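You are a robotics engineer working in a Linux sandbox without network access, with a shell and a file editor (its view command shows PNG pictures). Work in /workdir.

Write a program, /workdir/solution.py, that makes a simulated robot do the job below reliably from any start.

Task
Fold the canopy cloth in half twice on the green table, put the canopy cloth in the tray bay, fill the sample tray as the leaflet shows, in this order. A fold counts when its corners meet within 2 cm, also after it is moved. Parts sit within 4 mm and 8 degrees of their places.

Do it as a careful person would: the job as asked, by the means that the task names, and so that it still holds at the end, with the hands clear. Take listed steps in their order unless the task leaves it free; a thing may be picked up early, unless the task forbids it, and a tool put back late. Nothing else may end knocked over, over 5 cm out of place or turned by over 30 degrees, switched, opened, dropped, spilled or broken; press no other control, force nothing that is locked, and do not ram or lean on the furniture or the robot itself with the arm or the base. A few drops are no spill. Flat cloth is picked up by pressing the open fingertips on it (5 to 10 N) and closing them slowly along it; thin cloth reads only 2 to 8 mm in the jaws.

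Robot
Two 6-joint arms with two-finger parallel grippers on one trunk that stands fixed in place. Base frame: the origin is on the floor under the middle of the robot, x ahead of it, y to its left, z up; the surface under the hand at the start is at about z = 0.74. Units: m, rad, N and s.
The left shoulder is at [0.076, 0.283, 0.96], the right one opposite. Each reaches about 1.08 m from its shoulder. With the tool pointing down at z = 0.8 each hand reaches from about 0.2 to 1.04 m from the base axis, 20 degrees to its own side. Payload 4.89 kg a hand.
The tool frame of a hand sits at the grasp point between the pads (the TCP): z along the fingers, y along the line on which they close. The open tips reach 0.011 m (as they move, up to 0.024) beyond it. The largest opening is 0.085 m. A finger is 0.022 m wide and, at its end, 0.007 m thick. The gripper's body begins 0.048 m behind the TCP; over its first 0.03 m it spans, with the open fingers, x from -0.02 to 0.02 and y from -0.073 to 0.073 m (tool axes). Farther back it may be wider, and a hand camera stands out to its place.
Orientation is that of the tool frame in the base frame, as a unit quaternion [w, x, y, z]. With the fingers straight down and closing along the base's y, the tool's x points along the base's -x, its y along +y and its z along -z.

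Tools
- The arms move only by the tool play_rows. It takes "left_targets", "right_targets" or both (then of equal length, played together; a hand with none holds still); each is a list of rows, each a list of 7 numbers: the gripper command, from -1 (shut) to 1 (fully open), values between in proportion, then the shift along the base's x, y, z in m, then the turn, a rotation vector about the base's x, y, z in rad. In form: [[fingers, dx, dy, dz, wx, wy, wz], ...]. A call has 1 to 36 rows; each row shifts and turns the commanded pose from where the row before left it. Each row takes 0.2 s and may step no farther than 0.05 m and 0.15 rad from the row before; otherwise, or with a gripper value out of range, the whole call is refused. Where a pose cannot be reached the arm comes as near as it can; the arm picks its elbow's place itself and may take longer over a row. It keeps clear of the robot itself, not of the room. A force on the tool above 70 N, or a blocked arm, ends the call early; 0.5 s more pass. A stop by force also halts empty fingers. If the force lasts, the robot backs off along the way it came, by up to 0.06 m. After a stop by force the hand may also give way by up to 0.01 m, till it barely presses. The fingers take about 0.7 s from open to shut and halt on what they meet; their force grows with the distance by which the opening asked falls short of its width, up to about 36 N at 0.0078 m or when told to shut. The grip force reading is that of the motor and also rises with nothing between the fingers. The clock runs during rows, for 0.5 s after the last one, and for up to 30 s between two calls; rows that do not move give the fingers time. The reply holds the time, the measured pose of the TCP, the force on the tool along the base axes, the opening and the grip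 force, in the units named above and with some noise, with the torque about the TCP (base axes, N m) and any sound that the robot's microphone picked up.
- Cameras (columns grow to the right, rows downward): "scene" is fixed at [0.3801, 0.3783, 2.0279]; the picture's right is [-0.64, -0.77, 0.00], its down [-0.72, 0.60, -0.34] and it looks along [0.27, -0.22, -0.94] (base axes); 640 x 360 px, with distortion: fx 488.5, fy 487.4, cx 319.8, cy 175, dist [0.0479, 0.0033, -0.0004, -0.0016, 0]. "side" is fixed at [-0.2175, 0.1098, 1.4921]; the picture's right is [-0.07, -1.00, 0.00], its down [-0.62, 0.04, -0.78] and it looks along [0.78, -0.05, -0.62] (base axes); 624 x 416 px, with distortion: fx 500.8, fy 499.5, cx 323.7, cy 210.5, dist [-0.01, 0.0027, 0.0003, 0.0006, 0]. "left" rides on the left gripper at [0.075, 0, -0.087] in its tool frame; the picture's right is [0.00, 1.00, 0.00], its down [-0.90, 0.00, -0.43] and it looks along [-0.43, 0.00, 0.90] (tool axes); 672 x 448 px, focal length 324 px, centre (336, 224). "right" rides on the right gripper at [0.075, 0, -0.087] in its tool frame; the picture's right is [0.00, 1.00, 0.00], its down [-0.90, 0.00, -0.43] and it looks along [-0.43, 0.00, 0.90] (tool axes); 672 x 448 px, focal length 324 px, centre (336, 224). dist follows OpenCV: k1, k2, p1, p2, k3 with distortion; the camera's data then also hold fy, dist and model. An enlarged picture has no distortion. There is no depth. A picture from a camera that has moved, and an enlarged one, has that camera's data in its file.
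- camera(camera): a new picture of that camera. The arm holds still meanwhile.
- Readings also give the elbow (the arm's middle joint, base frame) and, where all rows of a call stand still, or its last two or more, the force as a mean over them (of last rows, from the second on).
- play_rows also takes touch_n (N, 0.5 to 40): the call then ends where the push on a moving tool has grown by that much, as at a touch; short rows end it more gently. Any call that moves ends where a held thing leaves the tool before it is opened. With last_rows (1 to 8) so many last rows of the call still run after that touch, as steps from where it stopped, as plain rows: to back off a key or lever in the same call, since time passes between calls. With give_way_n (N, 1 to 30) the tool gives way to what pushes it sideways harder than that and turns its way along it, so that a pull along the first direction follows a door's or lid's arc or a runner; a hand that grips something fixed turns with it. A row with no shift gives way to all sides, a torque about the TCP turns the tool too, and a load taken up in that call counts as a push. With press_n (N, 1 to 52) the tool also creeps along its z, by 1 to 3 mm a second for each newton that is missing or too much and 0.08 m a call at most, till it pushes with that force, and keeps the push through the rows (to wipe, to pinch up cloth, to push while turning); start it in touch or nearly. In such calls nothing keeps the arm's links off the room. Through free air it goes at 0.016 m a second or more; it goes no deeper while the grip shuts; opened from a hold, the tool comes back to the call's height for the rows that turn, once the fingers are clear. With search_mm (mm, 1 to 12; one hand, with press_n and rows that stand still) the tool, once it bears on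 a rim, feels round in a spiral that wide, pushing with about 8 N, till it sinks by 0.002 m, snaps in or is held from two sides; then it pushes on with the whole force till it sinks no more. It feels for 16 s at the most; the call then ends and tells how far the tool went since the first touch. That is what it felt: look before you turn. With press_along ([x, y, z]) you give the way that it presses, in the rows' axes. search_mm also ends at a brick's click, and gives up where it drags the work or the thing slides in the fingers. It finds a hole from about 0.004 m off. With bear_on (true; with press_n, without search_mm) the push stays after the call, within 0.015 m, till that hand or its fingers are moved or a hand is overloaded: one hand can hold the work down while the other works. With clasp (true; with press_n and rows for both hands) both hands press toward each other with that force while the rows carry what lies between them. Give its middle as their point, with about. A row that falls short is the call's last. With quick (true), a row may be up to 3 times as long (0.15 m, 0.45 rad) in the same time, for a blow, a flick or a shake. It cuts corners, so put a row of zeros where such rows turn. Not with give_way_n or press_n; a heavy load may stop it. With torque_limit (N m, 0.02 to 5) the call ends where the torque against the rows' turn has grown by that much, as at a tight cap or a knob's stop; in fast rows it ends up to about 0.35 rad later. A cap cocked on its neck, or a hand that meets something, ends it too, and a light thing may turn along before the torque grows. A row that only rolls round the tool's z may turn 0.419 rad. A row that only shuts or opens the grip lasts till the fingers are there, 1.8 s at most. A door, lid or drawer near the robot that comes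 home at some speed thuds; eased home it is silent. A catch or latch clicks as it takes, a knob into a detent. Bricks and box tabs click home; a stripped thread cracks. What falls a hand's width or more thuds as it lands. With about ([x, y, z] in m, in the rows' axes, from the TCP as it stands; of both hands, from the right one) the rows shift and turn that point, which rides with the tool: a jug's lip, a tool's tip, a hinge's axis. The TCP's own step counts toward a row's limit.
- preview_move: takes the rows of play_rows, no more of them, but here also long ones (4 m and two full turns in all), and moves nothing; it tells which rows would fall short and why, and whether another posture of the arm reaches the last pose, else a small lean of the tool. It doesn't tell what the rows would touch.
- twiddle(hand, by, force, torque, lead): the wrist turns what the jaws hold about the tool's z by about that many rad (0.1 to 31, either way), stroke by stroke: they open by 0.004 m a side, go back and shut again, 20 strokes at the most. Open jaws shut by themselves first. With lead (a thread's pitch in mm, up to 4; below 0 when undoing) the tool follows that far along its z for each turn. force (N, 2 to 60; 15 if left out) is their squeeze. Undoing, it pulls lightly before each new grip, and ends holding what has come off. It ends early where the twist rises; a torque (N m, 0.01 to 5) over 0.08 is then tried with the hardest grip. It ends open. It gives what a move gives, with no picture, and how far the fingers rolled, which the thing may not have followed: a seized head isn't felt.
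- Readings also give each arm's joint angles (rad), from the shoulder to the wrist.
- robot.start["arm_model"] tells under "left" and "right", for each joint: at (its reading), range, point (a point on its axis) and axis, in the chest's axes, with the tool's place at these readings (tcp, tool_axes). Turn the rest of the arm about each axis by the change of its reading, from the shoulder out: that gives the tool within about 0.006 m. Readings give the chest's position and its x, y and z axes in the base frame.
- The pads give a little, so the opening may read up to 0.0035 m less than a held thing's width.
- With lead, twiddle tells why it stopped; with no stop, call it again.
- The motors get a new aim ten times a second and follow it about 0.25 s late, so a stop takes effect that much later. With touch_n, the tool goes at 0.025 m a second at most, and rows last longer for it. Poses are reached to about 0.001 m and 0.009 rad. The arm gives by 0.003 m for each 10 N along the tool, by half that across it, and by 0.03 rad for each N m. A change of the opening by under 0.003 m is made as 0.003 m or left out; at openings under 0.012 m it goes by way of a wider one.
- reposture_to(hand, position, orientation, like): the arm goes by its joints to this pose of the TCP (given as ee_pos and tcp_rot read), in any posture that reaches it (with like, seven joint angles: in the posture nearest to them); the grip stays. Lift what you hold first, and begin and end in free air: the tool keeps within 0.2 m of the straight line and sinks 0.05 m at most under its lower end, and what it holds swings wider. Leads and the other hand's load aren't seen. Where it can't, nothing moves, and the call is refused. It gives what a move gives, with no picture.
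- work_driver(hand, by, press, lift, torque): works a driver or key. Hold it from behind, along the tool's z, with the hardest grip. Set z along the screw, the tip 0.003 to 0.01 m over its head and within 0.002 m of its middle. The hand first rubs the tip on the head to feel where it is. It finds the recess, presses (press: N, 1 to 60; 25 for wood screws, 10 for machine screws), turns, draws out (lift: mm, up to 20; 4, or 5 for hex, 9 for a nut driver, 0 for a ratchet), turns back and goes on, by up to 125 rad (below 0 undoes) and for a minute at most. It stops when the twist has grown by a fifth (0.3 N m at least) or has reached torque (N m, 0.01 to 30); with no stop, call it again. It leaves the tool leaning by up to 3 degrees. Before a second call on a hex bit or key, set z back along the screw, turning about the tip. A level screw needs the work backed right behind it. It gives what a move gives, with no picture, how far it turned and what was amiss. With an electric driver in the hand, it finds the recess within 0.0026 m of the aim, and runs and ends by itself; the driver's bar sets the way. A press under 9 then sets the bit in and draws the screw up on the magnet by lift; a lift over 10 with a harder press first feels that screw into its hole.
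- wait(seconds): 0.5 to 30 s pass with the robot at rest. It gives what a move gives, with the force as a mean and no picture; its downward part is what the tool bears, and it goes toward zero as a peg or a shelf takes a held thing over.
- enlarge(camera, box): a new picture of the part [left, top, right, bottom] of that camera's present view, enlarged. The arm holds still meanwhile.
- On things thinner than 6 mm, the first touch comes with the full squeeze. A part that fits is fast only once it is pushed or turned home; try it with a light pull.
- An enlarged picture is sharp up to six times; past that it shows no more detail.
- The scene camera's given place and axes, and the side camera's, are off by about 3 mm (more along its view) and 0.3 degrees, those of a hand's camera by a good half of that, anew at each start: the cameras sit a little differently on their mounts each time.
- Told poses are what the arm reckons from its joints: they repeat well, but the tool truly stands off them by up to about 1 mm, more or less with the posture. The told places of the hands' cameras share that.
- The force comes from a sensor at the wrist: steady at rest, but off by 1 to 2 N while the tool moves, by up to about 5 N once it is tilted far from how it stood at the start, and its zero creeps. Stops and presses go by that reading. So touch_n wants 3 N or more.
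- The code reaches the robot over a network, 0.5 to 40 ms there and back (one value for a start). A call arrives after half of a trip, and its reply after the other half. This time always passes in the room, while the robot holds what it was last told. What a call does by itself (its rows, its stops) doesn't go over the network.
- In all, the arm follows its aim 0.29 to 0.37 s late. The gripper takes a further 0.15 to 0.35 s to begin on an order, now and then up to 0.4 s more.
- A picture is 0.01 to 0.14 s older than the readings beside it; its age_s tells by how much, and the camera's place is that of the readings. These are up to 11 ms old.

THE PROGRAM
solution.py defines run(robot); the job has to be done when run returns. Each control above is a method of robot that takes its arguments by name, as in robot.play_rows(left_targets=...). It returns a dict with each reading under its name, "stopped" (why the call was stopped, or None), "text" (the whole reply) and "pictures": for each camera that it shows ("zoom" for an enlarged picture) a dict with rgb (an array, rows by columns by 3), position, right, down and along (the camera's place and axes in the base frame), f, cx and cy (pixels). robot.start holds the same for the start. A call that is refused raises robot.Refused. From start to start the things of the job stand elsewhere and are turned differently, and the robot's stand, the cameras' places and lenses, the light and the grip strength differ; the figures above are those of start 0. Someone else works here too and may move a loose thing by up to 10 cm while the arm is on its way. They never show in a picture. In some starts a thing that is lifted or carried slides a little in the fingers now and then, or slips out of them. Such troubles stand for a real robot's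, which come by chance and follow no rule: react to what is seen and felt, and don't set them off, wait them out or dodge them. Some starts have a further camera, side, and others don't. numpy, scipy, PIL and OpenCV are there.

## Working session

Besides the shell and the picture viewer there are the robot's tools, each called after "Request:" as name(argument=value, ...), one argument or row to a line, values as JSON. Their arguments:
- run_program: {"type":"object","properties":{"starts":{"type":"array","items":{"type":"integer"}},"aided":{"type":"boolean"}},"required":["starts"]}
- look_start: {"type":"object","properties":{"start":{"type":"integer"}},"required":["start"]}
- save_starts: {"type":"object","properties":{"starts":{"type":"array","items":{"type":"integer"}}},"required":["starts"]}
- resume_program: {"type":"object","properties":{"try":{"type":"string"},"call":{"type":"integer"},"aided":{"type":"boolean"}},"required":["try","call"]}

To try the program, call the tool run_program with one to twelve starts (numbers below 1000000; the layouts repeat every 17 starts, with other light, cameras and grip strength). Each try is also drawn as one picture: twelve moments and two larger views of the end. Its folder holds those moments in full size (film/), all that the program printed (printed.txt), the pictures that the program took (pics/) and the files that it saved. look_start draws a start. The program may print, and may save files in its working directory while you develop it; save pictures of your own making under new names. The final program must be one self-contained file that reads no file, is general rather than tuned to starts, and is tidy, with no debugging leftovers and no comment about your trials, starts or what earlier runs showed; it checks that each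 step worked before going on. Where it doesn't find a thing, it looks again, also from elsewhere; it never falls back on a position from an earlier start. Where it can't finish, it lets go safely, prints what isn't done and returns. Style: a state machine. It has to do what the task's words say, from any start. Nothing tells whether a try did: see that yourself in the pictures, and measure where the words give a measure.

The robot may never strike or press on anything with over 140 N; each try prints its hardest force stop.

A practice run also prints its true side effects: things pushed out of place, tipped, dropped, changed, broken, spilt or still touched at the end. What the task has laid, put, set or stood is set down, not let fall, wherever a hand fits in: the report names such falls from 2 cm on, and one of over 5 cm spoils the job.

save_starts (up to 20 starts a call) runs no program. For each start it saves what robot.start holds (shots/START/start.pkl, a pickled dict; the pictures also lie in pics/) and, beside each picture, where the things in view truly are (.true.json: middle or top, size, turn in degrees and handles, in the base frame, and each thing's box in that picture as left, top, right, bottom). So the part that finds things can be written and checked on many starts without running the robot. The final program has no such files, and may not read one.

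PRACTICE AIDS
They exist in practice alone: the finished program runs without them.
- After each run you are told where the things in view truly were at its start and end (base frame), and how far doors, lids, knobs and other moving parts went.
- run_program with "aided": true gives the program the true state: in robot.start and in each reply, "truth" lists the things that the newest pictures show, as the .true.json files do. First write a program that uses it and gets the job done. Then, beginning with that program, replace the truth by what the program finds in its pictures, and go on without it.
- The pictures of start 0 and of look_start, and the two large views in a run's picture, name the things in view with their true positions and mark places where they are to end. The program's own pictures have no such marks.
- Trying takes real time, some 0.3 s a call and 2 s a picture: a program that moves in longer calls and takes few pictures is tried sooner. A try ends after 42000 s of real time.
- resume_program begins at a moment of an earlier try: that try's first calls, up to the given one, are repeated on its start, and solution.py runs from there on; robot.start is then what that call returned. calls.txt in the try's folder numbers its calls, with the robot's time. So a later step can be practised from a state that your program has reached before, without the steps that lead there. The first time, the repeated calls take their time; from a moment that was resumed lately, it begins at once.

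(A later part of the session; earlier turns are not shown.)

Request:
run_program(
  starts=[714,715,717,719,720,721,722,723,725,727,728,730],
  aided=true,
)

```text
start 714: the program ran to its end; ended at 739 s after 354 calls; force stops 0; side effects: none; picture: runs/047_start714/film.png
truly, at the start (base frame, m): canopy cloth middle [0.931, 0.224, 0.753], its own corners [[0.91, 0.359, 0.752], [0.917, 0.258, 0.741], [0.978, 0.168, 0.741], [1.018, 0.222, 0.75]], 32% lying open; green table top [0.919, 0.156, 0.74], turned -135.0 degrees; tray bay top [0.742, 0.015, 0.745], turned -135.0 degrees; red sample handle middle [0.691, -0.185, 0.779], turned -102.0 degrees; black sample handle middle [0.507, -0.157, 0.779], turned 111.0 degrees; blue sample handle middle [0.427, -0.041, 0.779], turned 53.0 degrees; yellow sample handle middle [0.56, -0.097, 0.779], turned -43.0 degrees; black sample runner middle [0.375, 0.048, 0.762], turned 74.0 degrees; white sample runner middle [0.483, 0.016, 0.762], turned 166.0 degrees; brown sample knob middle [0.313, -0.018, 0.759], turned 105.0 degrees; pink sample knob middle [0.65, -0.121, 0.759], turned -32.0 degrees; brown sample ferrule middle [0.441, 0.044, 0.767], turned 25.0 degrees; gold sample ferrule middle [0.764, -0.296, 0.767], turned -16.0 degrees; silver sample finial middle [0.507, -0.034, 0.755], turned 59.0 degrees; teal sample finial middle [0.649, -0.273, 0.755], turned 65.0 degrees; sample tray middle [0.677, 0.08, 0.752], turned -135.0 degrees
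truly, at the end (base frame, m): canopy cloth middle [0.775, 0.03, 0.755], its own corners [[0.844, 0.071, 0.78], [0.836, 0.071, 0.795], [0.743, 0.107, 0.746], [0.747, 0.11, 0.754]], 23% lying open; green table top [0.919, 0.156, 0.74], turned -135.0 degrees; tray bay top [0.742, 0.015, 0.745], turned -135.0 degrees; red sample handle middle [0.691, -0.185, 0.779], turned -102.0 degrees; black sample handle middle [0.507, -0.157, 0.779], turned 111.0 degrees; blue sample handle middle [0.427, -0.041, 0.779], turned 53.0 degrees; yellow sample handle middle [0.56, -0.097, 0.779], turned -43.0 degrees; black sample runner middle [0.375, 0.048, 0.762], turned 74.0 degrees; white sample runner middle [0.483, 0.016, 0.762], turned 166.0 degrees; brown sample knob middle [0.313, -0.018, 0.759], turned 105.0 degrees; pink sample knob middle [0.65, -0.121, 0.759], turned -32.0 degrees; brown sample ferrule middle [0.441, 0.044, 0.767], turned 25.0 degrees; gold sample ferrule middle [0.764, -0.296, 0.767], turned -16.0 degrees; silver sample finial middle [0.507, -0.034, 0.755], turned 59.0 degrees; teal sample finial middle [0.649, -0.273, 0.755], turned 65.0 degrees; leaflet middle [0.995, -0.064, 0.873], turned -140.0 degrees
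0.32 P2 0.34 s 0.34 s 0.34 P1 0.51 s 0.54 s 0.58 P2 0.57 s 0.55 P2 0.94/3,11,7,28 e1 0.95/4,7,5,28 e3 0.95/3,8,6,29 r3 0.94/4,8,6,30 b3 0.95/4,8,7,29 e2 0.97/3,8,2,28 o1 0.97/4,7,2,28 o3 0.97/4,8,3,26 FLIP 0.60 [66,74,289] P2 0.99/4,2,14,4 e2 1.00/4,2,12,4 r2 1.00/4,2,11,4 b2 1.01/4,1,7,3 o2 1.01/4,2,7,3 fold_once 0.51 [7,19,279] e 0.51 [8,19,283] fold_again 0.26 [3,9,12] e 0.26 [7,9,16] bend_corners 0.20 [10,10,21] e 0.26 [7,10,16] stow 0.29 [10,13,121] 0.25 [9,17,112]

start 715: the program ran to its end; ended at 808 s after 348 calls; force stops 0; side effects: none; picture: runs/047_start715/film.png
truly, at the start (base frame, m): canopy cloth middle [0.894, 0.279, 0.75], its own corners [[0.94, 0.423, 0.741], [0.911, 0.308, 0.741], [0.862, 0.171, 0.741], [0.956, 0.26, 0.741]], 37% lying open; green table top [0.919, 0.156, 0.74], turned -135.0 degrees; tray bay top [0.742, 0.015, 0.745], turned -135.0 degrees; red sample handle middle [0.708, -0.326, 0.779], turned 13.0 degrees; black sample handle middle [0.495, -0.184, 0.779], turned 140.0 degrees; blue sample handle middle [0.667, -0.123, 0.779], turned 35.0 degrees; yellow sample handle middle [0.576, -0.25, 0.779], turned 110.0 degrees; black sample runner middle [0.432, 0.114, 0.762], turned 174.0 degrees; white sample runner middle [0.371, -0.073, 0.762], turned -55.0 degrees; brown sample knob middle [0.557, -0.134, 0.759], turned -137.0 degrees; pink sample knob middle [0.467, 0.048, 0.759], turned -140.0 degrees; brown sample ferrule middle [0.621, -0.095, 0.767], turned -1.0 degrees; gold sample ferrule middle [0.402, 0.034, 0.767], turned 88.0 degrees; silver sample finial middle [0.547, 0.011, 0.755], turned 144.0 degrees; teal sample finial middle [0.522, -0.085, 0.755], turned -75.0 degrees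; sample tray middle [0.677, 0.08, 0.752], turned -135.0 degrees
truly, at the end (base frame, m): canopy cloth middle [0.85, 0.289, 0.743], its own corners [[0.807, 0.479, 0.741], [0.676, 0.239, 0.749], [0.84, 0.133, 0.741], [1.028, 0.328, 0.748]], 83% lying open; green table top [0.919, 0.156, 0.74], turned -135.0 degrees; tray bay top [0.742, 0.015, 0.745], turned -135.0 degrees; red sample handle middle [0.708, -0.326, 0.779], turned 13.0 degrees; black sample handle middle [0.495, -0.184, 0.779], turned 140.0 degrees; blue sample handle middle [0.667, -0.123, 0.779], turned 35.0 degrees; yellow sample handle middle [0.576, -0.25, 0.779], turned 110.0 degrees; black sample runner middle [0.432, 0.114, 0.762], turned 174.0 degrees; white sample runner middle [0.371, -0.073, 0.762], turned -55.0 degrees; brown sample knob middle [0.557, -0.134, 0.759], turned -137.0 degrees; pink sample knob middle [0.467, 0.048, 0.759], turned -140.0 degrees; brown sample ferrule middle [0.621, -0.095, 0.767], turned -1.0 degrees; gold sample ferrule middle [0.402, 0.034, 0.767], turned 88.0 degrees; silver sample finial middle [0.547, 0.011, 0.755], turned 144.0 degrees; teal sample finial middle [0.522, -0.085, 0.755], turned -75.0 degrees; sample tray middle [0.677, 0.08, 0.752], turned -135.0 degrees
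0.37 P2 0.43 s 0.48 s 0.50 P1 0.40 s 0.48 P2 0.32 s 0.32 P2 0.41 s 0.42 s 0.42 P1 0.54 s 0.59 P2 0.72 s 0.62 P2 0.89/5,5,5,57 s 0.72 miss 0.71 s 0.56 P2 0.37 s 0.37 s 0.37 P1 0.47 s 0.53 P2 0.79 s 0.59 P2 0.45 s 0.47 P2 0.87/6,6,46,10 TIMEOUT

start 717: the program ran to its end; ended at 843 s after 391 calls; force stops 0; side effects: none; picture: runs/047_start717/film.png
truly, at the start (base frame, m): canopy cloth middle [0.868, 0.273, 0.752], its own corners [[0.827, 0.409, 0.743], [0.867, 0.327, 0.741], [0.903, 0.246, 0.741], [0.921, 0.265, 0.761]], 36% lying open; green table top [0.919, 0.156, 0.74], turned -135.0 degrees; tray bay top [0.742, 0.015, 0.745], turned -135.0 degrees; red sample handle middle [0.436, -0.109, 0.779], turned -149.0 degrees; black sample handle middle [0.537, -0.058, 0.779], turned 105.0 degrees; blue sample handle middle [0.568, -0.255, 0.779], turned -21.0 degrees; yellow sample handle middle [0.533, -0.187, 0.779], turned 52.0 degrees; black sample runner middle [0.779, -0.248, 0.762], turned -97.0 degrees; white sample runner middle [0.529, 0.018, 0.762], turned -133.0 degrees; brown sample knob middle [0.472, -0.025, 0.759], turned -128.0 degrees; pink sample knob middle [0.382, 0.075, 0.759], turned -99.0 degrees; brown sample ferrule middle [0.618, -0.184, 0.767], turned 167.0 degrees; gold sample ferrule middle [0.712, -0.276, 0.767], turned -55.0 degrees; silver sample finial middle [0.639, -0.102, 0.755], turned 86.0 degrees; teal sample finial middle [0.36, 0.016, 0.755], turned -103.0 degrees; sample tray middle [0.677, 0.08, 0.752], turned -135.0 degrees
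truly, at the end (base frame, m): canopy cloth middle [0.746, 0.018, 0.751], its own corners [[0.732, 0.117, 0.746], [0.74, 0.111, 0.746], [0.739, 0.11, 0.746], [0.738, 0.111, 0.752]], 26% lying open; green table top [0.919, 0.156, 0.74], turned -135.0 degrees; tray bay top [0.742, 0.015, 0.745], turned -135.0 degrees; red sample handle middle [0.436, -0.109, 0.779], turned -149.0 degrees; black sample handle middle [0.537, -0.058, 0.779], turned 105.0 degrees; blue sample handle middle [0.568, -0.255, 0.779], turned -21.0 degrees; yellow sample handle middle [0.533, -0.187, 0.779], turned 52.0 degrees; black sample runner middle [0.779, -0.248, 0.762], turned -97.0 degrees; white sample runner middle [0.529, 0.018, 0.762], turned -133.0 degrees; brown sample knob middle [0.472, -0.025, 0.759], turned -128.0 degrees; pink sample knob middle [0.382, 0.075, 0.759], turned -99.0 degrees; brown sample ferrule middle [0.618, -0.184, 0.767], turned 167.0 degrees; gold sample ferrule middle [0.712, -0.276, 0.767], turned -55.0 degrees; silver sample finial middle [0.639, -0.102, 0.755], turned 86.0 degrees; teal sample finial middle [0.36, 0.016, 0.755], turned -103.0 degrees; leaflet middle [0.975, -0.065, 0.873], turned -137.0 degrees
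0.36 s 0.38 P2 0.45 s 0.43 s 0.44 P1 0.24 s 0.25 P2 0.31 s 0.30 P2 0.46 s 0.48 P2 0.68 s 0.60 s 0.61 P2 0.58 s 0.54 s 0.53 P1 0.33 s 0.36 P2 0.37 s 0.38 miss 0.37 P2 0.94/5,5,3,5 SQ18 0.98/3,3,5,4 fold_once 0.49 [10,14,288] e 0.48 [9,12,289] fold_again 0.26 [2,5,15] e 0.26 [5,6,18] bend_corners 0.24 [5,11,16] e 0.26 [3,9,14] stow 0.27 [2,8,12] 0.27 [1,6,10]

start 719: the program ran to its end; ended at 613 s after 293 calls; force stops 0; side effects: none; picture: runs/047_start719/film.png
truly, at the start (base frame, m): canopy cloth middle [0.959, 0.318, 0.757], its own corners [[0.966, 0.44, 0.755], [0.948, 0.347, 0.74], [0.988, 0.199, 0.741], [1.022, 0.279, 0.741]], 25% lying open; green table top [0.919, 0.226, 0.74], turned -135.0 degrees; tray bay top [0.742, 0.086, 0.745], turned -135.0 degrees; red sample handle middle [0.66, -0.118, 0.779], turned -19.0 degrees; black sample handle middle [0.615, -0.228, 0.779], turned -118.0 degrees; blue sample handle middle [0.512, -0.06, 0.779], turned 170.0 degrees; yellow sample handle middle [0.813, -0.202, 0.779], turned 166.0 degrees; black sample runner middle [0.685, -0.054, 0.762], turned -63.0 degrees; white sample runner middle [0.337, 0.037, 0.762], turned 76.0 degrees; brown sample knob middle [0.436, 0.164, 0.759], turned 157.0 degrees; pink sample knob middle [0.475, 0.019, 0.759], turned -177.0 degrees; brown sample ferrule middle [0.77, -0.122, 0.767], turned 119.0 degrees; gold sample ferrule middle [0.62, -0.052, 0.767], turned 113.0 degrees; silver sample finial middle [0.557, 0.025, 0.755], turned -83.0 degrees; teal sample finial middle [0.543, 0.08, 0.755], turned -37.0 degrees; sample tray middle [0.677, 0.151, 0.752], turned -135.0 degrees
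truly, at the end (base frame, m): canopy cloth middle [0.748, 0.088, 0.751], its own corners [[0.723, 0.183, 0.751], [0.747, 0.176, 0.751], [0.749, 0.175, 0.746], [0.737, 0.182, 0.751]], 25% lying open; green table top [0.919, 0.226, 0.74], turned -135.0 degrees; tray bay top [0.742, 0.086, 0.745], turned -135.0 degrees; red sample handle middle [0.66, -0.118, 0.779], turned -19.0 degrees; black sample handle middle [0.615, -0.228, 0.779], turned -118.0 degrees; blue sample handle middle [0.512, -0.06, 0.779], turned 170.0 degrees; yellow sample handle middle [0.813, -0.202, 0.779], turned 166.0 degrees; black sample runner middle [0.685, -0.054, 0.762], turned -63.0 degrees; white sample runner middle [0.337, 0.037, 0.762], turned 76.0 degrees; brown sample knob middle [0.436, 0.164, 0.759], turned 157.0 degrees; pink sample knob middle [0.475, 0.019, 0.759], turned -177.0 degrees; brown sample ferrule middle [0.77, -0.122, 0.767], turned 119.0 degrees; gold sample ferrule middle [0.62, -0.052, 0.767], turned 113.0 degrees; silver sample finial middle [0.557, 0.025, 0.755], turned -83.0 degrees; teal sample finial middle [0.543, 0.08, 0.755], turned -37.0 degrees; sample tray middle [0.677, 0.151, 0.752], turned -135.0 degrees
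0.24 s 0.26 P2 0.64 s 0.67 s 0.54 P2 0.80 s 0.66 s 0.61 P2 0.86/11,7,32,3 e0 0.87/6,7,23,4 e1 0.88/6,3,26,4 e2 0.90/8,3,1,3 o0 0.90/7,3,1,3 P2 0.98/9,4,5,4 e0 0.98/6,3,4,4 SQ7 0.99/6,3,5,3 fold_once 0.50 [9,13,289] e 0.49 [8,13,283] fold_again 0.26 [7,11,22] e 0.26 [8,11,29] bend_corners 0.20 [11,12,33] e 0.26 [7,11,27] stow 0.26 [7,9,27] 0.27 [5,12,28]

start 720: the program ran to its end; ended at 705 s after 360 calls; force stops 0; side effects: none; picture: runs/047_start720/film.png
truly, at the start (base frame, m): canopy cloth middle [0.784, 0.128, 0.756], its own corners [[0.689, 0.23, 0.755], [0.759, 0.154, 0.741], [0.863, 0.104, 0.741], [0.861, 0.183, 0.741]], 30% lying open; green table top [0.94, 0.06, 0.74], turned -90.0 degrees; tray bay top [0.914, -0.165, 0.745], turned -90.0 degrees; red sample handle middle [0.823, -0.316, 0.779], turned 77.0 degrees; black sample handle middle [0.977, -0.372, 0.779], turned 117.0 degrees; blue sample handle middle [1.109, -0.384, 0.779], turned 71.0 degrees; yellow sample handle middle [0.832, -0.481, 0.779], turned 143.0 degrees; black sample runner middle [0.872, -0.379, 0.762], turned -173.0 degrees; white sample runner middle [0.627, -0.341, 0.762], turned 176.0 degrees; brown sample knob middle [0.725, -0.351, 0.759], turned 71.0 degrees; pink sample knob middle [1.009, -0.44, 0.759], turned 51.0 degrees; brown sample ferrule middle [0.643, -0.446, 0.767], turned 158.0 degrees; gold sample ferrule middle [0.763, -0.453, 0.767], turned -124.0 degrees; silver sample finial middle [0.788, -0.394, 0.755], turned 73.0 degrees; teal sample finial middle [1.04, -0.327, 0.755], turned -17.0 degrees; sample tray middle [0.822, -0.165, 0.752], turned -90.0 degrees
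truly, at the end (base frame, m): canopy cloth middle [0.919, -0.161, 0.752], its own corners [[0.845, -0.098, 0.76], [0.9, -0.075, 0.752], [0.85, -0.153, 0.746], [0.855, -0.144, 0.747]], 27% lying open; green table top [0.94, 0.06, 0.74], turned -90.0 degrees; tray bay top [0.914, -0.165, 0.745], turned -90.0 degrees; red sample handle middle [0.823, -0.316, 0.779], turned 77.0 degrees; black sample handle middle [0.977, -0.372, 0.779], turned 117.0 degrees; blue sample handle middle [1.109, -0.384, 0.779], turned 71.0 degrees; yellow sample handle middle [0.832, -0.481, 0.779], turned 143.0 degrees; black sample runner middle [0.872, -0.379, 0.762], turned -173.0 degrees; white sample runner middle [0.627, -0.341, 0.762], turned 176.0 degrees; brown sample knob middle [0.725, -0.351, 0.759], turned 71.0 degrees; pink sample knob middle [1.009, -0.44, 0.759], turned 51.0 degrees; brown sample ferrule middle [0.643, -0.446, 0.767], turned 158.0 degrees; gold sample ferrule middle [0.763, -0.453, 0.767], turned -124.0 degrees; silver sample finial middle [0.788, -0.394, 0.755], turned 73.0 degrees; teal sample finial middle [1.04, -0.327, 0.755], turned -17.0 degrees; sample tray middle [0.822, -0.165, 0.752], turned -90.0 degrees
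0.29 s 0.31 s 0.35 miss 0.34 P2 0.67 s 0.52 P2 0.93/14,18,27,5 e0 0.93/12,18,27,5 e1 0.93/11,10,27,5 e2 0.94/11,10,25,4 r0 0.94/12,10,26,5 r1 0.96/11,5,26,4 r2 0.95/12,6,28,4 b0 0.95/11,7,27,5 b2 0.94/12,6,37,5 o0 0.94/12,7,36,5 o1 0.95/11,6,36,4 o2 0.95/11,6,33,5 FLIP 0.62 [69,74,283] P2 0.98/3,2,4,12 e3 0.98/4,2,4,13 r3 0.98/4,2,4,12 b3 0.99/4,2,4,7 o3 0.99/4,1,4,7 SQ-13 1.00/3,1,4,4 fold_once 0.51 [2,11,280] e 0.50 [2,20,273] fold_again 0.26 [2,8,30] e 0.27 [2,7,32] bend_corners 0.19 [2,10,31] e 0.26 [2,11,31] stow 0.28 [12,43,89] 0.29 [10,49,93]

start 721: the program ran to its end; ended at 466 s after 226 calls; force stops 0; side effects: none; picture: runs/047_start721/film.png
truly, at the start (base frame, m): canopy cloth middle [0.867, 0.306, 0.755], its own corners [[0.902, 0.443, 0.752], [0.865, 0.335, 0.741], [0.891, 0.23, 0.741], [0.977, 0.305, 0.741]], 32% lying open; green table top [0.919, 0.156, 0.74], turned -135.0 degrees; tray bay top [0.742, 0.015, 0.745], turned -135.0 degrees; red sample handle middle [0.583, -0.14, 0.779], turned 33.0 degrees; black sample handle middle [0.636, -0.096, 0.779], turned -8.0 degrees; blue sample handle middle [0.667, -0.209, 0.779], turned 162.0 degrees; yellow sample handle middle [0.746, -0.257, 0.779], turned 125.0 degrees; black sample runner middle [0.532, -0.21, 0.762], turned 45.0 degrees; white sample runner middle [0.423, 0.084, 0.762], turned 35.0 degrees; brown sample knob middle [0.376, 0.043, 0.759], turned 165.0 degrees; pink sample knob middle [0.449, -0.109, 0.759], turned -178.0 degrees; brown sample ferrule middle [0.528, -0.104, 0.767], turned -115.0 degrees; gold sample ferrule middle [0.548, -0.023, 0.767], turned 74.0 degrees; silver sample finial middle [0.387, -0.033, 0.755], turned 16.0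 degrees; teal sample finial middle [0.505, 0.055, 0.755], turned -88.0 degrees; sample tray middle [0.677, 0.08, 0.752], turned -135.0 degrees
truly, at the end (base frame, m): canopy cloth middle [0.746, 0.018, 0.749], its own corners [[0.73, 0.119, 0.751], [0.741, 0.108, 0.746], [0.732, 0.103, 0.746], [0.744, 0.118, 0.747]], 26% lying open; green table top [0.919, 0.156, 0.74], turned -135.0 degrees; tray bay top [0.742, 0.015, 0.745], turned -135.0 degrees; red sample handle middle [0.583, -0.14, 0.779], turned 33.0 degrees; black sample handle middle [0.636, -0.096, 0.779], turned -8.0 degrees; blue sample handle middle [0.667, -0.209, 0.779], turned 162.0 degrees; yellow sample handle middle [0.746, -0.257, 0.779], turned 125.0 degrees; black sample runner middle [0.532, -0.21, 0.762], turned 45.0 degrees; white sample runner middle [0.423, 0.084, 0.762], turned 35.0 degrees; brown sample knob middle [0.376, 0.043, 0.759], turned 165.0 degrees; pink sample knob middle [0.449, -0.109, 0.759], turned -178.0 degrees; brown sample ferrule middle [0.528, -0.104, 0.767], turned -115.0 degrees; gold sample ferrule middle [0.548, -0.023, 0.767], turned 74.0 degrees; silver sample finial middle [0.387, -0.033, 0.755], turned 16.0 degrees; teal sample finial middle [0.505, 0.055, 0.755], turned -88.0 degrees; leaflet middle [0.962, -0.073, 0.873], turned -136.0 degrees
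0.31 P2 0.72 s 0.57 s 0.53 P2 0.58 s 0.57 P2 0.96/9,5,13,7 e0 0.97/6,5,10,7 e2 0.99/6,5,1,7 e3 0.99/7,5,1,5 o0 0.99/6,5,1,4 fold_once 0.51 [11,18,293] e 0.50 [9,18,287] fold_again 0.26 [10,14,23] e 0.27 [10,16,28] bend_corners 0.21 [12,15,27] e 0.26 [11,11,21] stow 0.28 [10,10,19] 0.28 [10,10,19]

start 722: the program ran to its end; ended at 891 s after 423 calls; force stops 0; side effects: none; picture: runs/047_start722/film.png
truly, at the start (base frame, m): canopy cloth middle [0.855, 0.336, 0.754], its own corners [[0.868, 0.47, 0.755], [0.853, 0.372, 0.741], [0.878, 0.284, 0.741], [0.919, 0.327, 0.755]], 29% lying open; green table top [0.919, 0.156, 0.74], turned -135.0 degrees; tray bay top [0.742, 0.015, 0.745], turned -135.0 degrees; red sample handle middle [0.655, -0.324, 0.779], turned 114.0 degrees; black sample handle middle [0.508, -0.145, 0.779], turned -13.0 degrees; blue sample handle middle [0.468, -0.042, 0.779], turned 61.0 degrees; yellow sample handle middle [0.598, -0.061, 0.779], turned 39.0 degrees; black sample runner middle [0.548, 0.004, 0.762], turned -20.0 degrees; white sample runner middle [0.448, 0.106, 0.762], turned -155.0 degrees; brown sample knob middle [0.417, 0.032, 0.759], turned 147.0 degrees; pink sample knob middle [0.638, -0.147, 0.759], turned -177.0 degrees; brown sample ferrule middle [0.351, 0.026, 0.767], turned -139.0 degrees; gold sample ferrule middle [0.4, -0.088, 0.767], turned 138.0 degrees; silver sample finial middle [0.43, -0.128, 0.755], turned -17.0 degrees; teal sample finial middle [0.56, -0.109, 0.755], turned 6.0 degrees; leaflet middle [0.91, -0.154, 0.873], turned -132.0 degrees
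truly, at the end (base frame, m): canopy cloth middle [0.744, 0.019, 0.751], its own corners [[0.743, 0.122, 0.747], [0.749, 0.118, 0.747], [0.712, 0.097, 0.749], [0.738, 0.112, 0.746]], 25% lying open; green table top [0.919, 0.156, 0.74], turned -135.0 degrees; tray bay top [0.742, 0.015, 0.745], turned -135.0 degrees; red sample handle middle [0.655, -0.324, 0.779], turned 114.0 degrees; black sample handle middle [0.508, -0.145, 0.779], turned -13.0 degrees; blue sample handle middle [0.468, -0.042, 0.779], turned 61.0 degrees; yellow sample handle middle [0.598, -0.061, 0.779], turned 39.0 degrees; black sample runner middle [0.548, 0.004, 0.762], turned -20.0 degrees; white sample runner middle [0.448, 0.106, 0.762], turned -155.0 degrees; brown sample knob middle [0.417, 0.032, 0.759], turned 147.0 degrees; pink sample knob middle [0.638, -0.147, 0.759], turned -177.0 degrees; brown sample ferrule middle [0.351, 0.026, 0.767], turned -139.0 degrees; gold sample ferrule middle [0.4, -0.088, 0.767], turned 138.0 degrees; silver sample finial middle [0.43, -0.128, 0.755], turned -17.0 degrees; teal sample finial middle [0.56, -0.109, 0.755], turned 6.0 degrees; leaflet middle [0.91, -0.154, 0.873], turned -132.0 degrees
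0.28 P2 0.39 s 0.39 s 0.40 P2 0.72 s 0.68 s 0.70 P2 0.44 s 0.41 s 0.42 P2 0.88/4,11,30,24 c 0.86/4,11,33,18 e1 0.89/4,8,33,18 e2 0.90/4,8,33,17 e3 0.92/4,8,33,11 r2 0.96/4,8,32,9 r3 0.94/4,8,33,15 b2 0.94/4,8,33,15 b3 0.94/4,8,33,10 o1 0.95/4,5,33,10 o2 0.95/4,4,32,10 o3 0.95/4,4,32,8 FLIP 0.59 [54,90,288] P2 0.97/10,32,9,4 e0 0.97/7,32,9,4 e1 0.98/6,28,8,4 e2 0.99/6,28,3,3 r1 1.00/6,23,3,3 b1 1.00/5,13,3,4 o1 1.00/6,8,3,3 SQ11 1.00/6,10,3,4 fold_once 0.52 [7,30,290] e 0.50 [9,30,291] fold_again 0.26 [9,11,36] e 0.27 [12,13,39] bend_corners 0.20 [10,13,39] e 0.26 [10,15,41] stow 0.27 [9,10,44] 0.27 [7,11,43]

start 723: the program ran to its end; ended at 570 s after 284 calls; force stops 0; side effects: none; picture: runs/047_start723/film.png
truly, at the start (base frame, m): canopy cloth middle [0.917, 0.247, 0.755], its own corners [[0.877, 0.364, 0.755], [0.899, 0.278, 0.741], [0.953, 0.126, 0.741], [1.012, 0.238, 0.741]], 29% lying open; green table top [0.919, 0.156, 0.74], turned -135.0 degrees; tray bay top [0.742, 0.015, 0.745], turned -135.0 degrees; red sample handle middle [0.675, -0.166, 0.779], turned -134.0 degrees; black sample handle middle [0.786, -0.304, 0.779], turned -126.0 degrees; blue sample handle middle [0.548, -0.143, 0.779], turned 45.0 degrees; yellow sample handle middle [0.682, -0.312, 0.779], turned 18.0 degrees; black sample runner middle [0.515, -0.036, 0.762], turned -27.0 degrees; white sample runner middle [0.473, -0.081, 0.762], turned -171.0 degrees; brown sample knob middle [0.417, -0.028, 0.759], turned 170.0 degrees; pink sample knob middle [0.48, 0.009, 0.759], turned -156.0 degrees; brown sample ferrule middle [0.4, 0.069, 0.767], turned -177.0 degrees; gold sample ferrule middle [0.569, -0.007, 0.767], turned -11.0 degrees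; silver sample finial middle [0.603, -0.234, 0.755], turned -169.0 degrees; teal sample finial middle [0.566, -0.085, 0.755], turned -45.0 degrees; sample tray middle [0.677, 0.08, 0.752], turned -135.0 degrees
truly, at the end (base frame, m): canopy cloth middle [0.746, 0.017, 0.75], its own corners [[0.745, 0.113, 0.746], [0.74, 0.119, 0.75], [0.743, 0.11, 0.746], [0.737, 0.105, 0.747]], 26% lying open; green table top [0.919, 0.156, 0.74], turned -135.0 degrees; tray bay top [0.742, 0.015, 0.745], turned -135.0 degrees; red sample handle middle [0.675, -0.166, 0.779], turned -134.0 degrees; black sample handle middle [0.786, -0.304, 0.779], turned -126.0 degrees; blue sample handle middle [0.548, -0.143, 0.779], turned 45.0 degrees; yellow sample handle middle [0.682, -0.312, 0.779], turned 18.0 degrees; black sample runner middle [0.515, -0.036, 0.762], turned -27.0 degrees; white sample runner middle [0.473, -0.081, 0.762], turned -171.0 degrees; brown sample knob middle [0.417, -0.028, 0.759], turned 170.0 degrees; pink sample knob middle [0.48, 0.009, 0.759], turned -156.0 degrees; brown sample ferrule middle [0.4, 0.069, 0.767], turned -177.0 degrees; gold sample ferrule middle [0.569, -0.007, 0.767], turned -11.0 degrees; silver sample finial middle [0.603, -0.234, 0.755], turned -169.0 degrees; teal sample finial middle [0.566, -0.085, 0.755], turned -45.0 degrees; sample tray middle [0.677, 0.08, 0.752], turned -135.0 degrees
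0.29 P2 0.81 s 0.62 P2 0.99/4,1,6,10 e3 0.99/4,1,6,10 r3 0.99/4,2,6,10 b3 0.99/3,2,7,11 e2 1.00/3,1,2,11 o3 1.00/3,1,2,11 FLIP 0.63 [68,90,303] P2 1.00/12,2,7,3 e0 0.99/12,2,7,3 e2 1.00/12,2,3,3 r0 1.00/12,3,4,3 b0 1.00/11,2,3,3 c 0.99/11,2,3,3 o0 1.00/8,2,3,3 fold_once 0.51 [10,17,288] e 0.50 [10,25,283] fold_again 0.27 [1,8,13] e 0.26 [3,8,15] bend_corners 0.19 [4,7,16] e 0.26 [3,7,16] stow 0.28 [2,8,15] 0.28 [4,8,15]

start 725: the program ran to its end; ended at 843 s after 417 calls; force stops 0; side effects: none; picture: runs/047_start725/film.png
truly, at the start (base frame, m): canopy cloth middle [0.814, 0.281, 0.756], its own corners [[0.703, 0.323, 0.755], [0.779, 0.283, 0.741], [0.927, 0.242, 0.741], [0.862, 0.366, 0.741]], 29% lying open; green table top [0.94, 0.16, 0.74], turned -90.0 degrees; tray bay top [0.914, -0.065, 0.745], turned -90.0 degrees; red sample handle middle [0.827, -0.284, 0.779], turned -22.0 degrees; black sample handle middle [0.846, -0.395, 0.779], turned -105.0 degrees; blue sample handle middle [1.041, -0.317, 0.779], turned 147.0 degrees; yellow sample handle middle [0.737, -0.295, 0.779], turned 110.0 degrees; black sample runner middle [0.651, -0.222, 0.762], turned -122.0 degrees; white sample runner middle [0.69, -0.395, 0.762], turned -133.0 degrees; brown sample knob middle [0.743, -0.212, 0.759], turned 147.0 degrees; pink sample knob middle [0.763, -0.362, 0.759], turned 59.0 degrees; brown sample ferrule middle [1.084, -0.158, 0.767], turned 42.0 degrees; gold sample ferrule middle [0.89, -0.323, 0.767], turned 150.0 degrees; silver sample finial middle [0.972, -0.262, 0.755], turned 139.0 degrees; teal sample finial middle [0.947, -0.322, 0.755], turned -58.0 degrees; sample tray middle [0.822, -0.065, 0.752],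 turned -90.0 degrees
truly, at the end (base frame, m): canopy cloth middle [0.912, -0.056, 0.748], its own corners [[0.849, 0.012, 0.747], [0.848, -0.001, 0.746], [0.848, 0.01, 0.746], [0.876, -0.014, 0.747]], 25% lying open; green table top [0.94, 0.16, 0.74], turned -90.0 degrees; tray bay top [0.914, -0.065, 0.745], turned -90.0 degrees; red sample handle middle [0.827, -0.284, 0.779], turned -22.0 degrees; black sample handle middle [0.846, -0.395, 0.779], turned -105.0 degrees; blue sample handle middle [1.041, -0.317, 0.779], turned 147.0 degrees; yellow sample handle middle [0.737, -0.295, 0.779], turned 110.0 degrees; black sample runner middle [0.651, -0.222, 0.762], turned -122.0 degrees; white sample runner middle [0.69, -0.395, 0.762], turned -133.0 degrees; brown sample knob middle [0.743, -0.212, 0.759], turned 147.0 degrees; pink sample knob middle [0.763, -0.362, 0.759], turned 59.0 degrees; brown sample ferrule middle [1.084, -0.158, 0.767], turned 42.0 degrees; gold sample ferrule middle [0.89, -0.323, 0.767], turned 150.0 degrees; silver sample finial middle [0.972, -0.262, 0.755], turned 139.0 degrees; teal sample finial middle [0.947, -0.322, 0.755], turned -58.0 degrees; sample tray middle [0.822, -0.065, 0.752], turned -90.0 degrees
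0.28 s 0.33 P2 0.54 s 0.51 P2 0.95/11,4,3,11 e0 0.96/9,5,2,11 e3 0.96/9,5,2,11 r0 0.97/9,5,2,10 r3 0.98/9,5,2,12 b3 0.98/9,4,2,12 o0 0.99/9,4,2,12 o3 0.99/9,4,2,13 FLIP 0.62 [77,82,293] P2 0.98/12,2,4,28 e0 0.98/13,2,4,28 e3 0.98/13,2,4,32 r0 0.98/12,2,4,31 r3 0.99/12,2,4,28 b0 0.98/10,2,4,29 b3 0.98/11,2,4,30 o0 0.98/11,2,4,30 o3 0.99/10,2,4,27 FLIP 0.63 [70,83,288] P2 1.00/13,1,1,10 e0 1.01/10,1,1,11 e3 1.00/10,1,1,8 r0 1.01/8,1,1,8 o0 1.01/9,1,2,8 o3 1.01/8,1,1,7 SQ-10 1.01/9,1,1,6 fold_once 0.51 [12,26,277] e 0.51 [10,20,279] fold_again 0.27 [1,5,10] e 0.27 [1,4,12] bend_corners 0.20 [3,5,14] e 0.26 [2,7,15] stow 0.27 [4,11,35] 0.27 [2,11,37]

start 727: the program ran to its end; ended at 397 s after 206 calls; force stops 0; side effects: none; picture: runs/047_start727/film.png
truly, at the start (base frame, m): canopy cloth middle [0.786, 0.164, 0.755], its own corners [[0.693, 0.245, 0.75], [0.749, 0.183, 0.741], [0.86, 0.074, 0.741], [0.874, 0.229, 0.741]], 30% lying open; green table top [0.94, 0.11, 0.74], turned -90.0 degrees; tray bay top [0.914, -0.115, 0.745], turned -90.0 degrees; red sample handle middle [1.101, -0.281, 0.779], turned 7.0 degrees; black sample handle middle [0.761, -0.377, 0.779], turned -84.0 degrees; blue sample handle middle [0.839, -0.285, 0.779], turned -156.0 degrees; yellow sample handle middle [0.946, -0.316, 0.779], turned 156.0 degrees; black sample runner middle [0.92, -0.417, 0.762], turned 129.0 degrees; white sample runner middle [0.64, -0.269, 0.762], turned 38.0 degrees; brown sample knob middle [0.647, -0.419, 0.759], turned 22.0 degrees; pink sample knob middle [1.03, -0.317, 0.759], turned 139.0 degrees; brown sample ferrule middle [0.866, -0.45, 0.767], turned -27.0 degrees; gold sample ferrule middle [0.767, -0.455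, 0.767], turned 173.0 degrees; silver sample finial middle [0.703, -0.287, 0.755], turned 145.0 degrees; teal sample finial middle [0.847, -0.367, 0.755], turned 15.0 degrees; sample tray middle [0.822, -0.115, 0.752], turned -90.0 degrees
truly, at the end (base frame, m): canopy cloth middle [0.91, -0.111, 0.748], its own corners [[0.844, -0.047, 0.751], [0.835, -0.046, 0.746], [0.837, -0.046, 0.746], [0.843, -0.044, 0.746]], 26% lying open; green table top [0.94, 0.11, 0.74], turned -90.0 degrees; tray bay top [0.914, -0.115, 0.745], turned -90.0 degrees; red sample handle middle [1.101, -0.281, 0.779], turned 7.0 degrees; black sample handle middle [0.761, -0.377, 0.779], turned -84.0 degrees; blue sample handle middle [0.839, -0.285, 0.779], turned -156.0 degrees; yellow sample handle middle [0.946, -0.316, 0.779], turned 156.0 degrees; black sample runner middle [0.92, -0.417, 0.762], turned 129.0 degrees; white sample runner middle [0.64, -0.269, 0.762], turned 38.0 degrees; brown sample knob middle [0.647, -0.419, 0.759], turned 22.0 degrees; pink sample knob middle [1.03, -0.317, 0.759], turned 139.0 degrees; brown sample ferrule middle [0.866, -0.45, 0.767], turned -27.0 degrees; gold sample ferrule middle [0.767, -0.455, 0.767], turned 173.0 degrees; silver sample finial middle [0.703, -0.287, 0.755], turned 145.0 degrees; teal sample finial middle [0.847, -0.367, 0.755], turned 15.0 degrees; sample tray middle [0.822, -0.115, 0.752], turned -90.0 degrees
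0.29 s 0.45 s 0.48 P2 0.93/56,7,3,13 P2 0.98/8,4,7,9 e0 0.99/2,4,6,9 e3 0.98/2,4,6,8 o3 0.98/2,4,6,8 SQ-11 0.99/2,4,2,7 fold_once 0.51 [12,17,284] e 0.51 [10,11,281] fold_again 0.26 [2,5,9] e 0.26 [2,4,11] bend_corners 0.19 [2,12,17] e 0.25 [2,4,14] stow 0.28 [2,6,11] 0.28 [2,6,10]

start 728: the program ran to its end; ended at 374 s after 192 calls; force stops 0; side effects: none; picture: runs/047_start728/film.png
truly, at the start (base frame, m): canopy cloth middle [0.855, 0.323, 0.757], its own corners [[0.837, 0.448, 0.749], [0.862, 0.363, 0.741], [0.87, 0.272, 0.74], [0.867, 0.35, 0.76]], 27% lying open; green table top [0.919, 0.156, 0.74], turned -135.0 degrees; tray bay top [0.742, 0.015, 0.745], turned -135.0 degrees; red sample handle middle [0.693, -0.318, 0.779], turned -78.0 degrees; black sample handle middle [0.533, -0.115, 0.779], turned 53.0 degrees; blue sample handle middle [0.562, -0.016, 0.779], turned 55.0 degrees; yellow sample handle middle [0.758, -0.183, 0.779], turned -113.0 degrees; black sample runner middle [0.356, -0.057, 0.762], turned -93.0 degrees; white sample runner middle [0.473, 0.028, 0.762], turned -132.0 degrees; brown sample knob middle [0.565, -0.179, 0.759], turned 141.0 degrees; pink sample knob middle [0.453, -0.035, 0.759], turned 64.0 degrees; brown sample ferrule middle [0.75, -0.262, 0.767], turned 175.0 degrees; gold sample ferrule middle [0.354, 0.02, 0.767], turned -73.0 degrees; silver sample finial middle [0.663, -0.162, 0.755], turned -125.0 degrees; teal sample finial middle [0.427, 0.073, 0.755], turned -88.0 degrees; sample tray middle [0.677, 0.08, 0.752], turned -135.0 degrees
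truly, at the end (base frame, m): canopy cloth middle [0.745, 0.018, 0.749], its own corners [[0.745, 0.111, 0.746], [0.74, 0.116, 0.75], [0.741, 0.119, 0.746], [0.744, 0.109, 0.747]], 26% lying open; green table top [0.919, 0.156, 0.74], turned -135.0 degrees; tray bay top [0.742, 0.015, 0.745], turned -135.0 degrees; red sample handle middle [0.693, -0.318, 0.779], turned -78.0 degrees; black sample handle middle [0.533, -0.115, 0.779], turned 53.0 degrees; blue sample handle middle [0.562, -0.016, 0.779], turned 55.0 degrees; yellow sample handle middle [0.758, -0.183, 0.779], turned -113.0 degrees; black sample runner middle [0.356, -0.057, 0.762], turned -93.0 degrees; white sample runner middle [0.473, 0.028, 0.762], turned -132.0 degrees; brown sample knob middle [0.565, -0.179, 0.759], turned 141.0 degrees; pink sample knob middle [0.453, -0.035, 0.759], turned 64.0 degrees; brown sample ferrule middle [0.75, -0.262, 0.767], turned 175.0 degrees; gold sample ferrule middle [0.354, 0.02, 0.767], turned -73.0 degrees; silver sample finial middle [0.663, -0.162, 0.755], turned -125.0 degrees; teal sample finial middle [0.427, 0.073, 0.755], turned -88.0 degrees; sample tray middle [0.677, 0.08, 0.752], turned -135.0 degrees
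0.26 P2 0.60 s 0.50 s 0.52 P2 1.00/2,3,7,3 e2 1.00/2,3,5,3 SQ11 1.02/1,3,4,3 fold_once 0.52 [4,8,287] e 0.51 [5,11,288] fold_again 0.26 [3,5,7] e 0.26 [3,5,11] bend_corners 0.22 [4,9,12] e 0.25 [3,9,11] stow 0.28 [2,5,11] 0.28 [2,5,10]

start 730: the program ran to its end; ended at 656 s after 316 calls; force stops 0; side effects: none; picture: runs/047_start730/film.png
truly, at the start (base frame, m): canopy cloth middle [0.856, 0.357, 0.768], its own corners [[0.902, 0.456, 0.741], [0.872, 0.356, 0.741], [0.859, 0.284, 0.758], [0.848, 0.375, 0.768]], 18% lying open; green table top [0.919, 0.156, 0.74], turned -135.0 degrees; tray bay top [0.742, 0.015, 0.745], turned -135.0 degrees; red sample handle middle [0.714, -0.298, 0.779], turned -30.0 degrees; black sample handle middle [0.761, -0.237, 0.779], turned -44.0 degrees; blue sample handle middle [0.596, -0.11, 0.779], turned 130.0 degrees; yellow sample handle middle [0.494, -0.04, 0.779], turned 11.0 degrees; black sample runner middle [0.446, -0.111, 0.762], turned 22.0 degrees; white sample runner middle [0.437, 0.074, 0.762], turned 102.0 degrees; brown sample knob middle [0.382, -0.059, 0.759], turned -112.0 degrees; pink sample knob middle [0.678, -0.223, 0.759], turned -121.0 degrees; brown sample ferrule middle [0.529, 0.011, 0.767], turned 102.0 degrees; gold sample ferrule middle [0.491, -0.136, 0.767], turned -121.0 degrees; silver sample finial middle [0.661, -0.154, 0.755], turned 119.0 degrees; teal sample finial middle [0.548, -0.22, 0.755], turned -91.0 degrees; sample tray middle [0.677, 0.08, 0.752], turned -135.0 degrees
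truly, at the end (base frame, m): canopy cloth middle [0.743, 0.018, 0.749], its own corners [[0.741, 0.115, 0.747], [0.737, 0.115, 0.752], [0.738, 0.112, 0.746], [0.741, 0.112, 0.746]], 25% lying open; green table top [0.919, 0.156, 0.74], turned -135.0 degrees; tray bay top [0.742, 0.015, 0.745], turned -135.0 degrees; red sample handle middle [0.714, -0.298, 0.779], turned -30.0 degrees; black sample handle middle [0.761, -0.237, 0.779], turned -44.0 degrees; blue sample handle middle [0.596, -0.11, 0.779], turned 130.0 degrees; yellow sample handle middle [0.494, -0.04, 0.779], turned 11.0 degrees; black sample runner middle [0.446, -0.111, 0.762], turned 22.0 degrees; white sample runner middle [0.437, 0.074, 0.762], turned 102.0 degrees; brown sample knob middle [0.382, -0.059, 0.759], turned -112.0 degrees; pink sample knob middle [0.678, -0.223, 0.759], turned -121.0 degrees; brown sample ferrule middle [0.529, 0.011, 0.767], turned 102.0 degrees; gold sample ferrule middle [0.491, -0.136, 0.767], turned -121.0 degrees; silver sample finial middle [0.661, -0.154, 0.755], turned 119.0 degrees; teal sample finial middle [0.548, -0.22, 0.755], turned -91.0 degrees; leaflet middle [0.969, -0.078, 0.873], turned -133.0 degrees
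0.17 s 0.21 s 0.23 P1 0.27 s 0.27 P2 0.58 s 0.54 P2 0.96/3,1,6,17 e3 0.96/2,1,5,15 r3 0.96/3,1,5,15 b3 0.96/3,1,5,16 o3 0.96/3,1,5,16 FLIP 0.60 [66,95,299] P2 1.00/16,1,5,3 e0 0.98/12,1,5,3 r0 0.98/14,1,5,3 c 0.98/12,1,5,3 b0 0.98/7,1,5,3 o0 0.98/7,1,4,3 SQ13 1.00/6,1,5,3 fold_once 0.52 [6,15,286] e 0.51 [8,20,288] fold_again 0.26 [5,5,16] e 0.27 [6,7,18] bend_corners 0.19 [2,6,14] e 0.26 [2,8,14] stow 0.27 [4,4,14] 0.27 [3,3,8]
```

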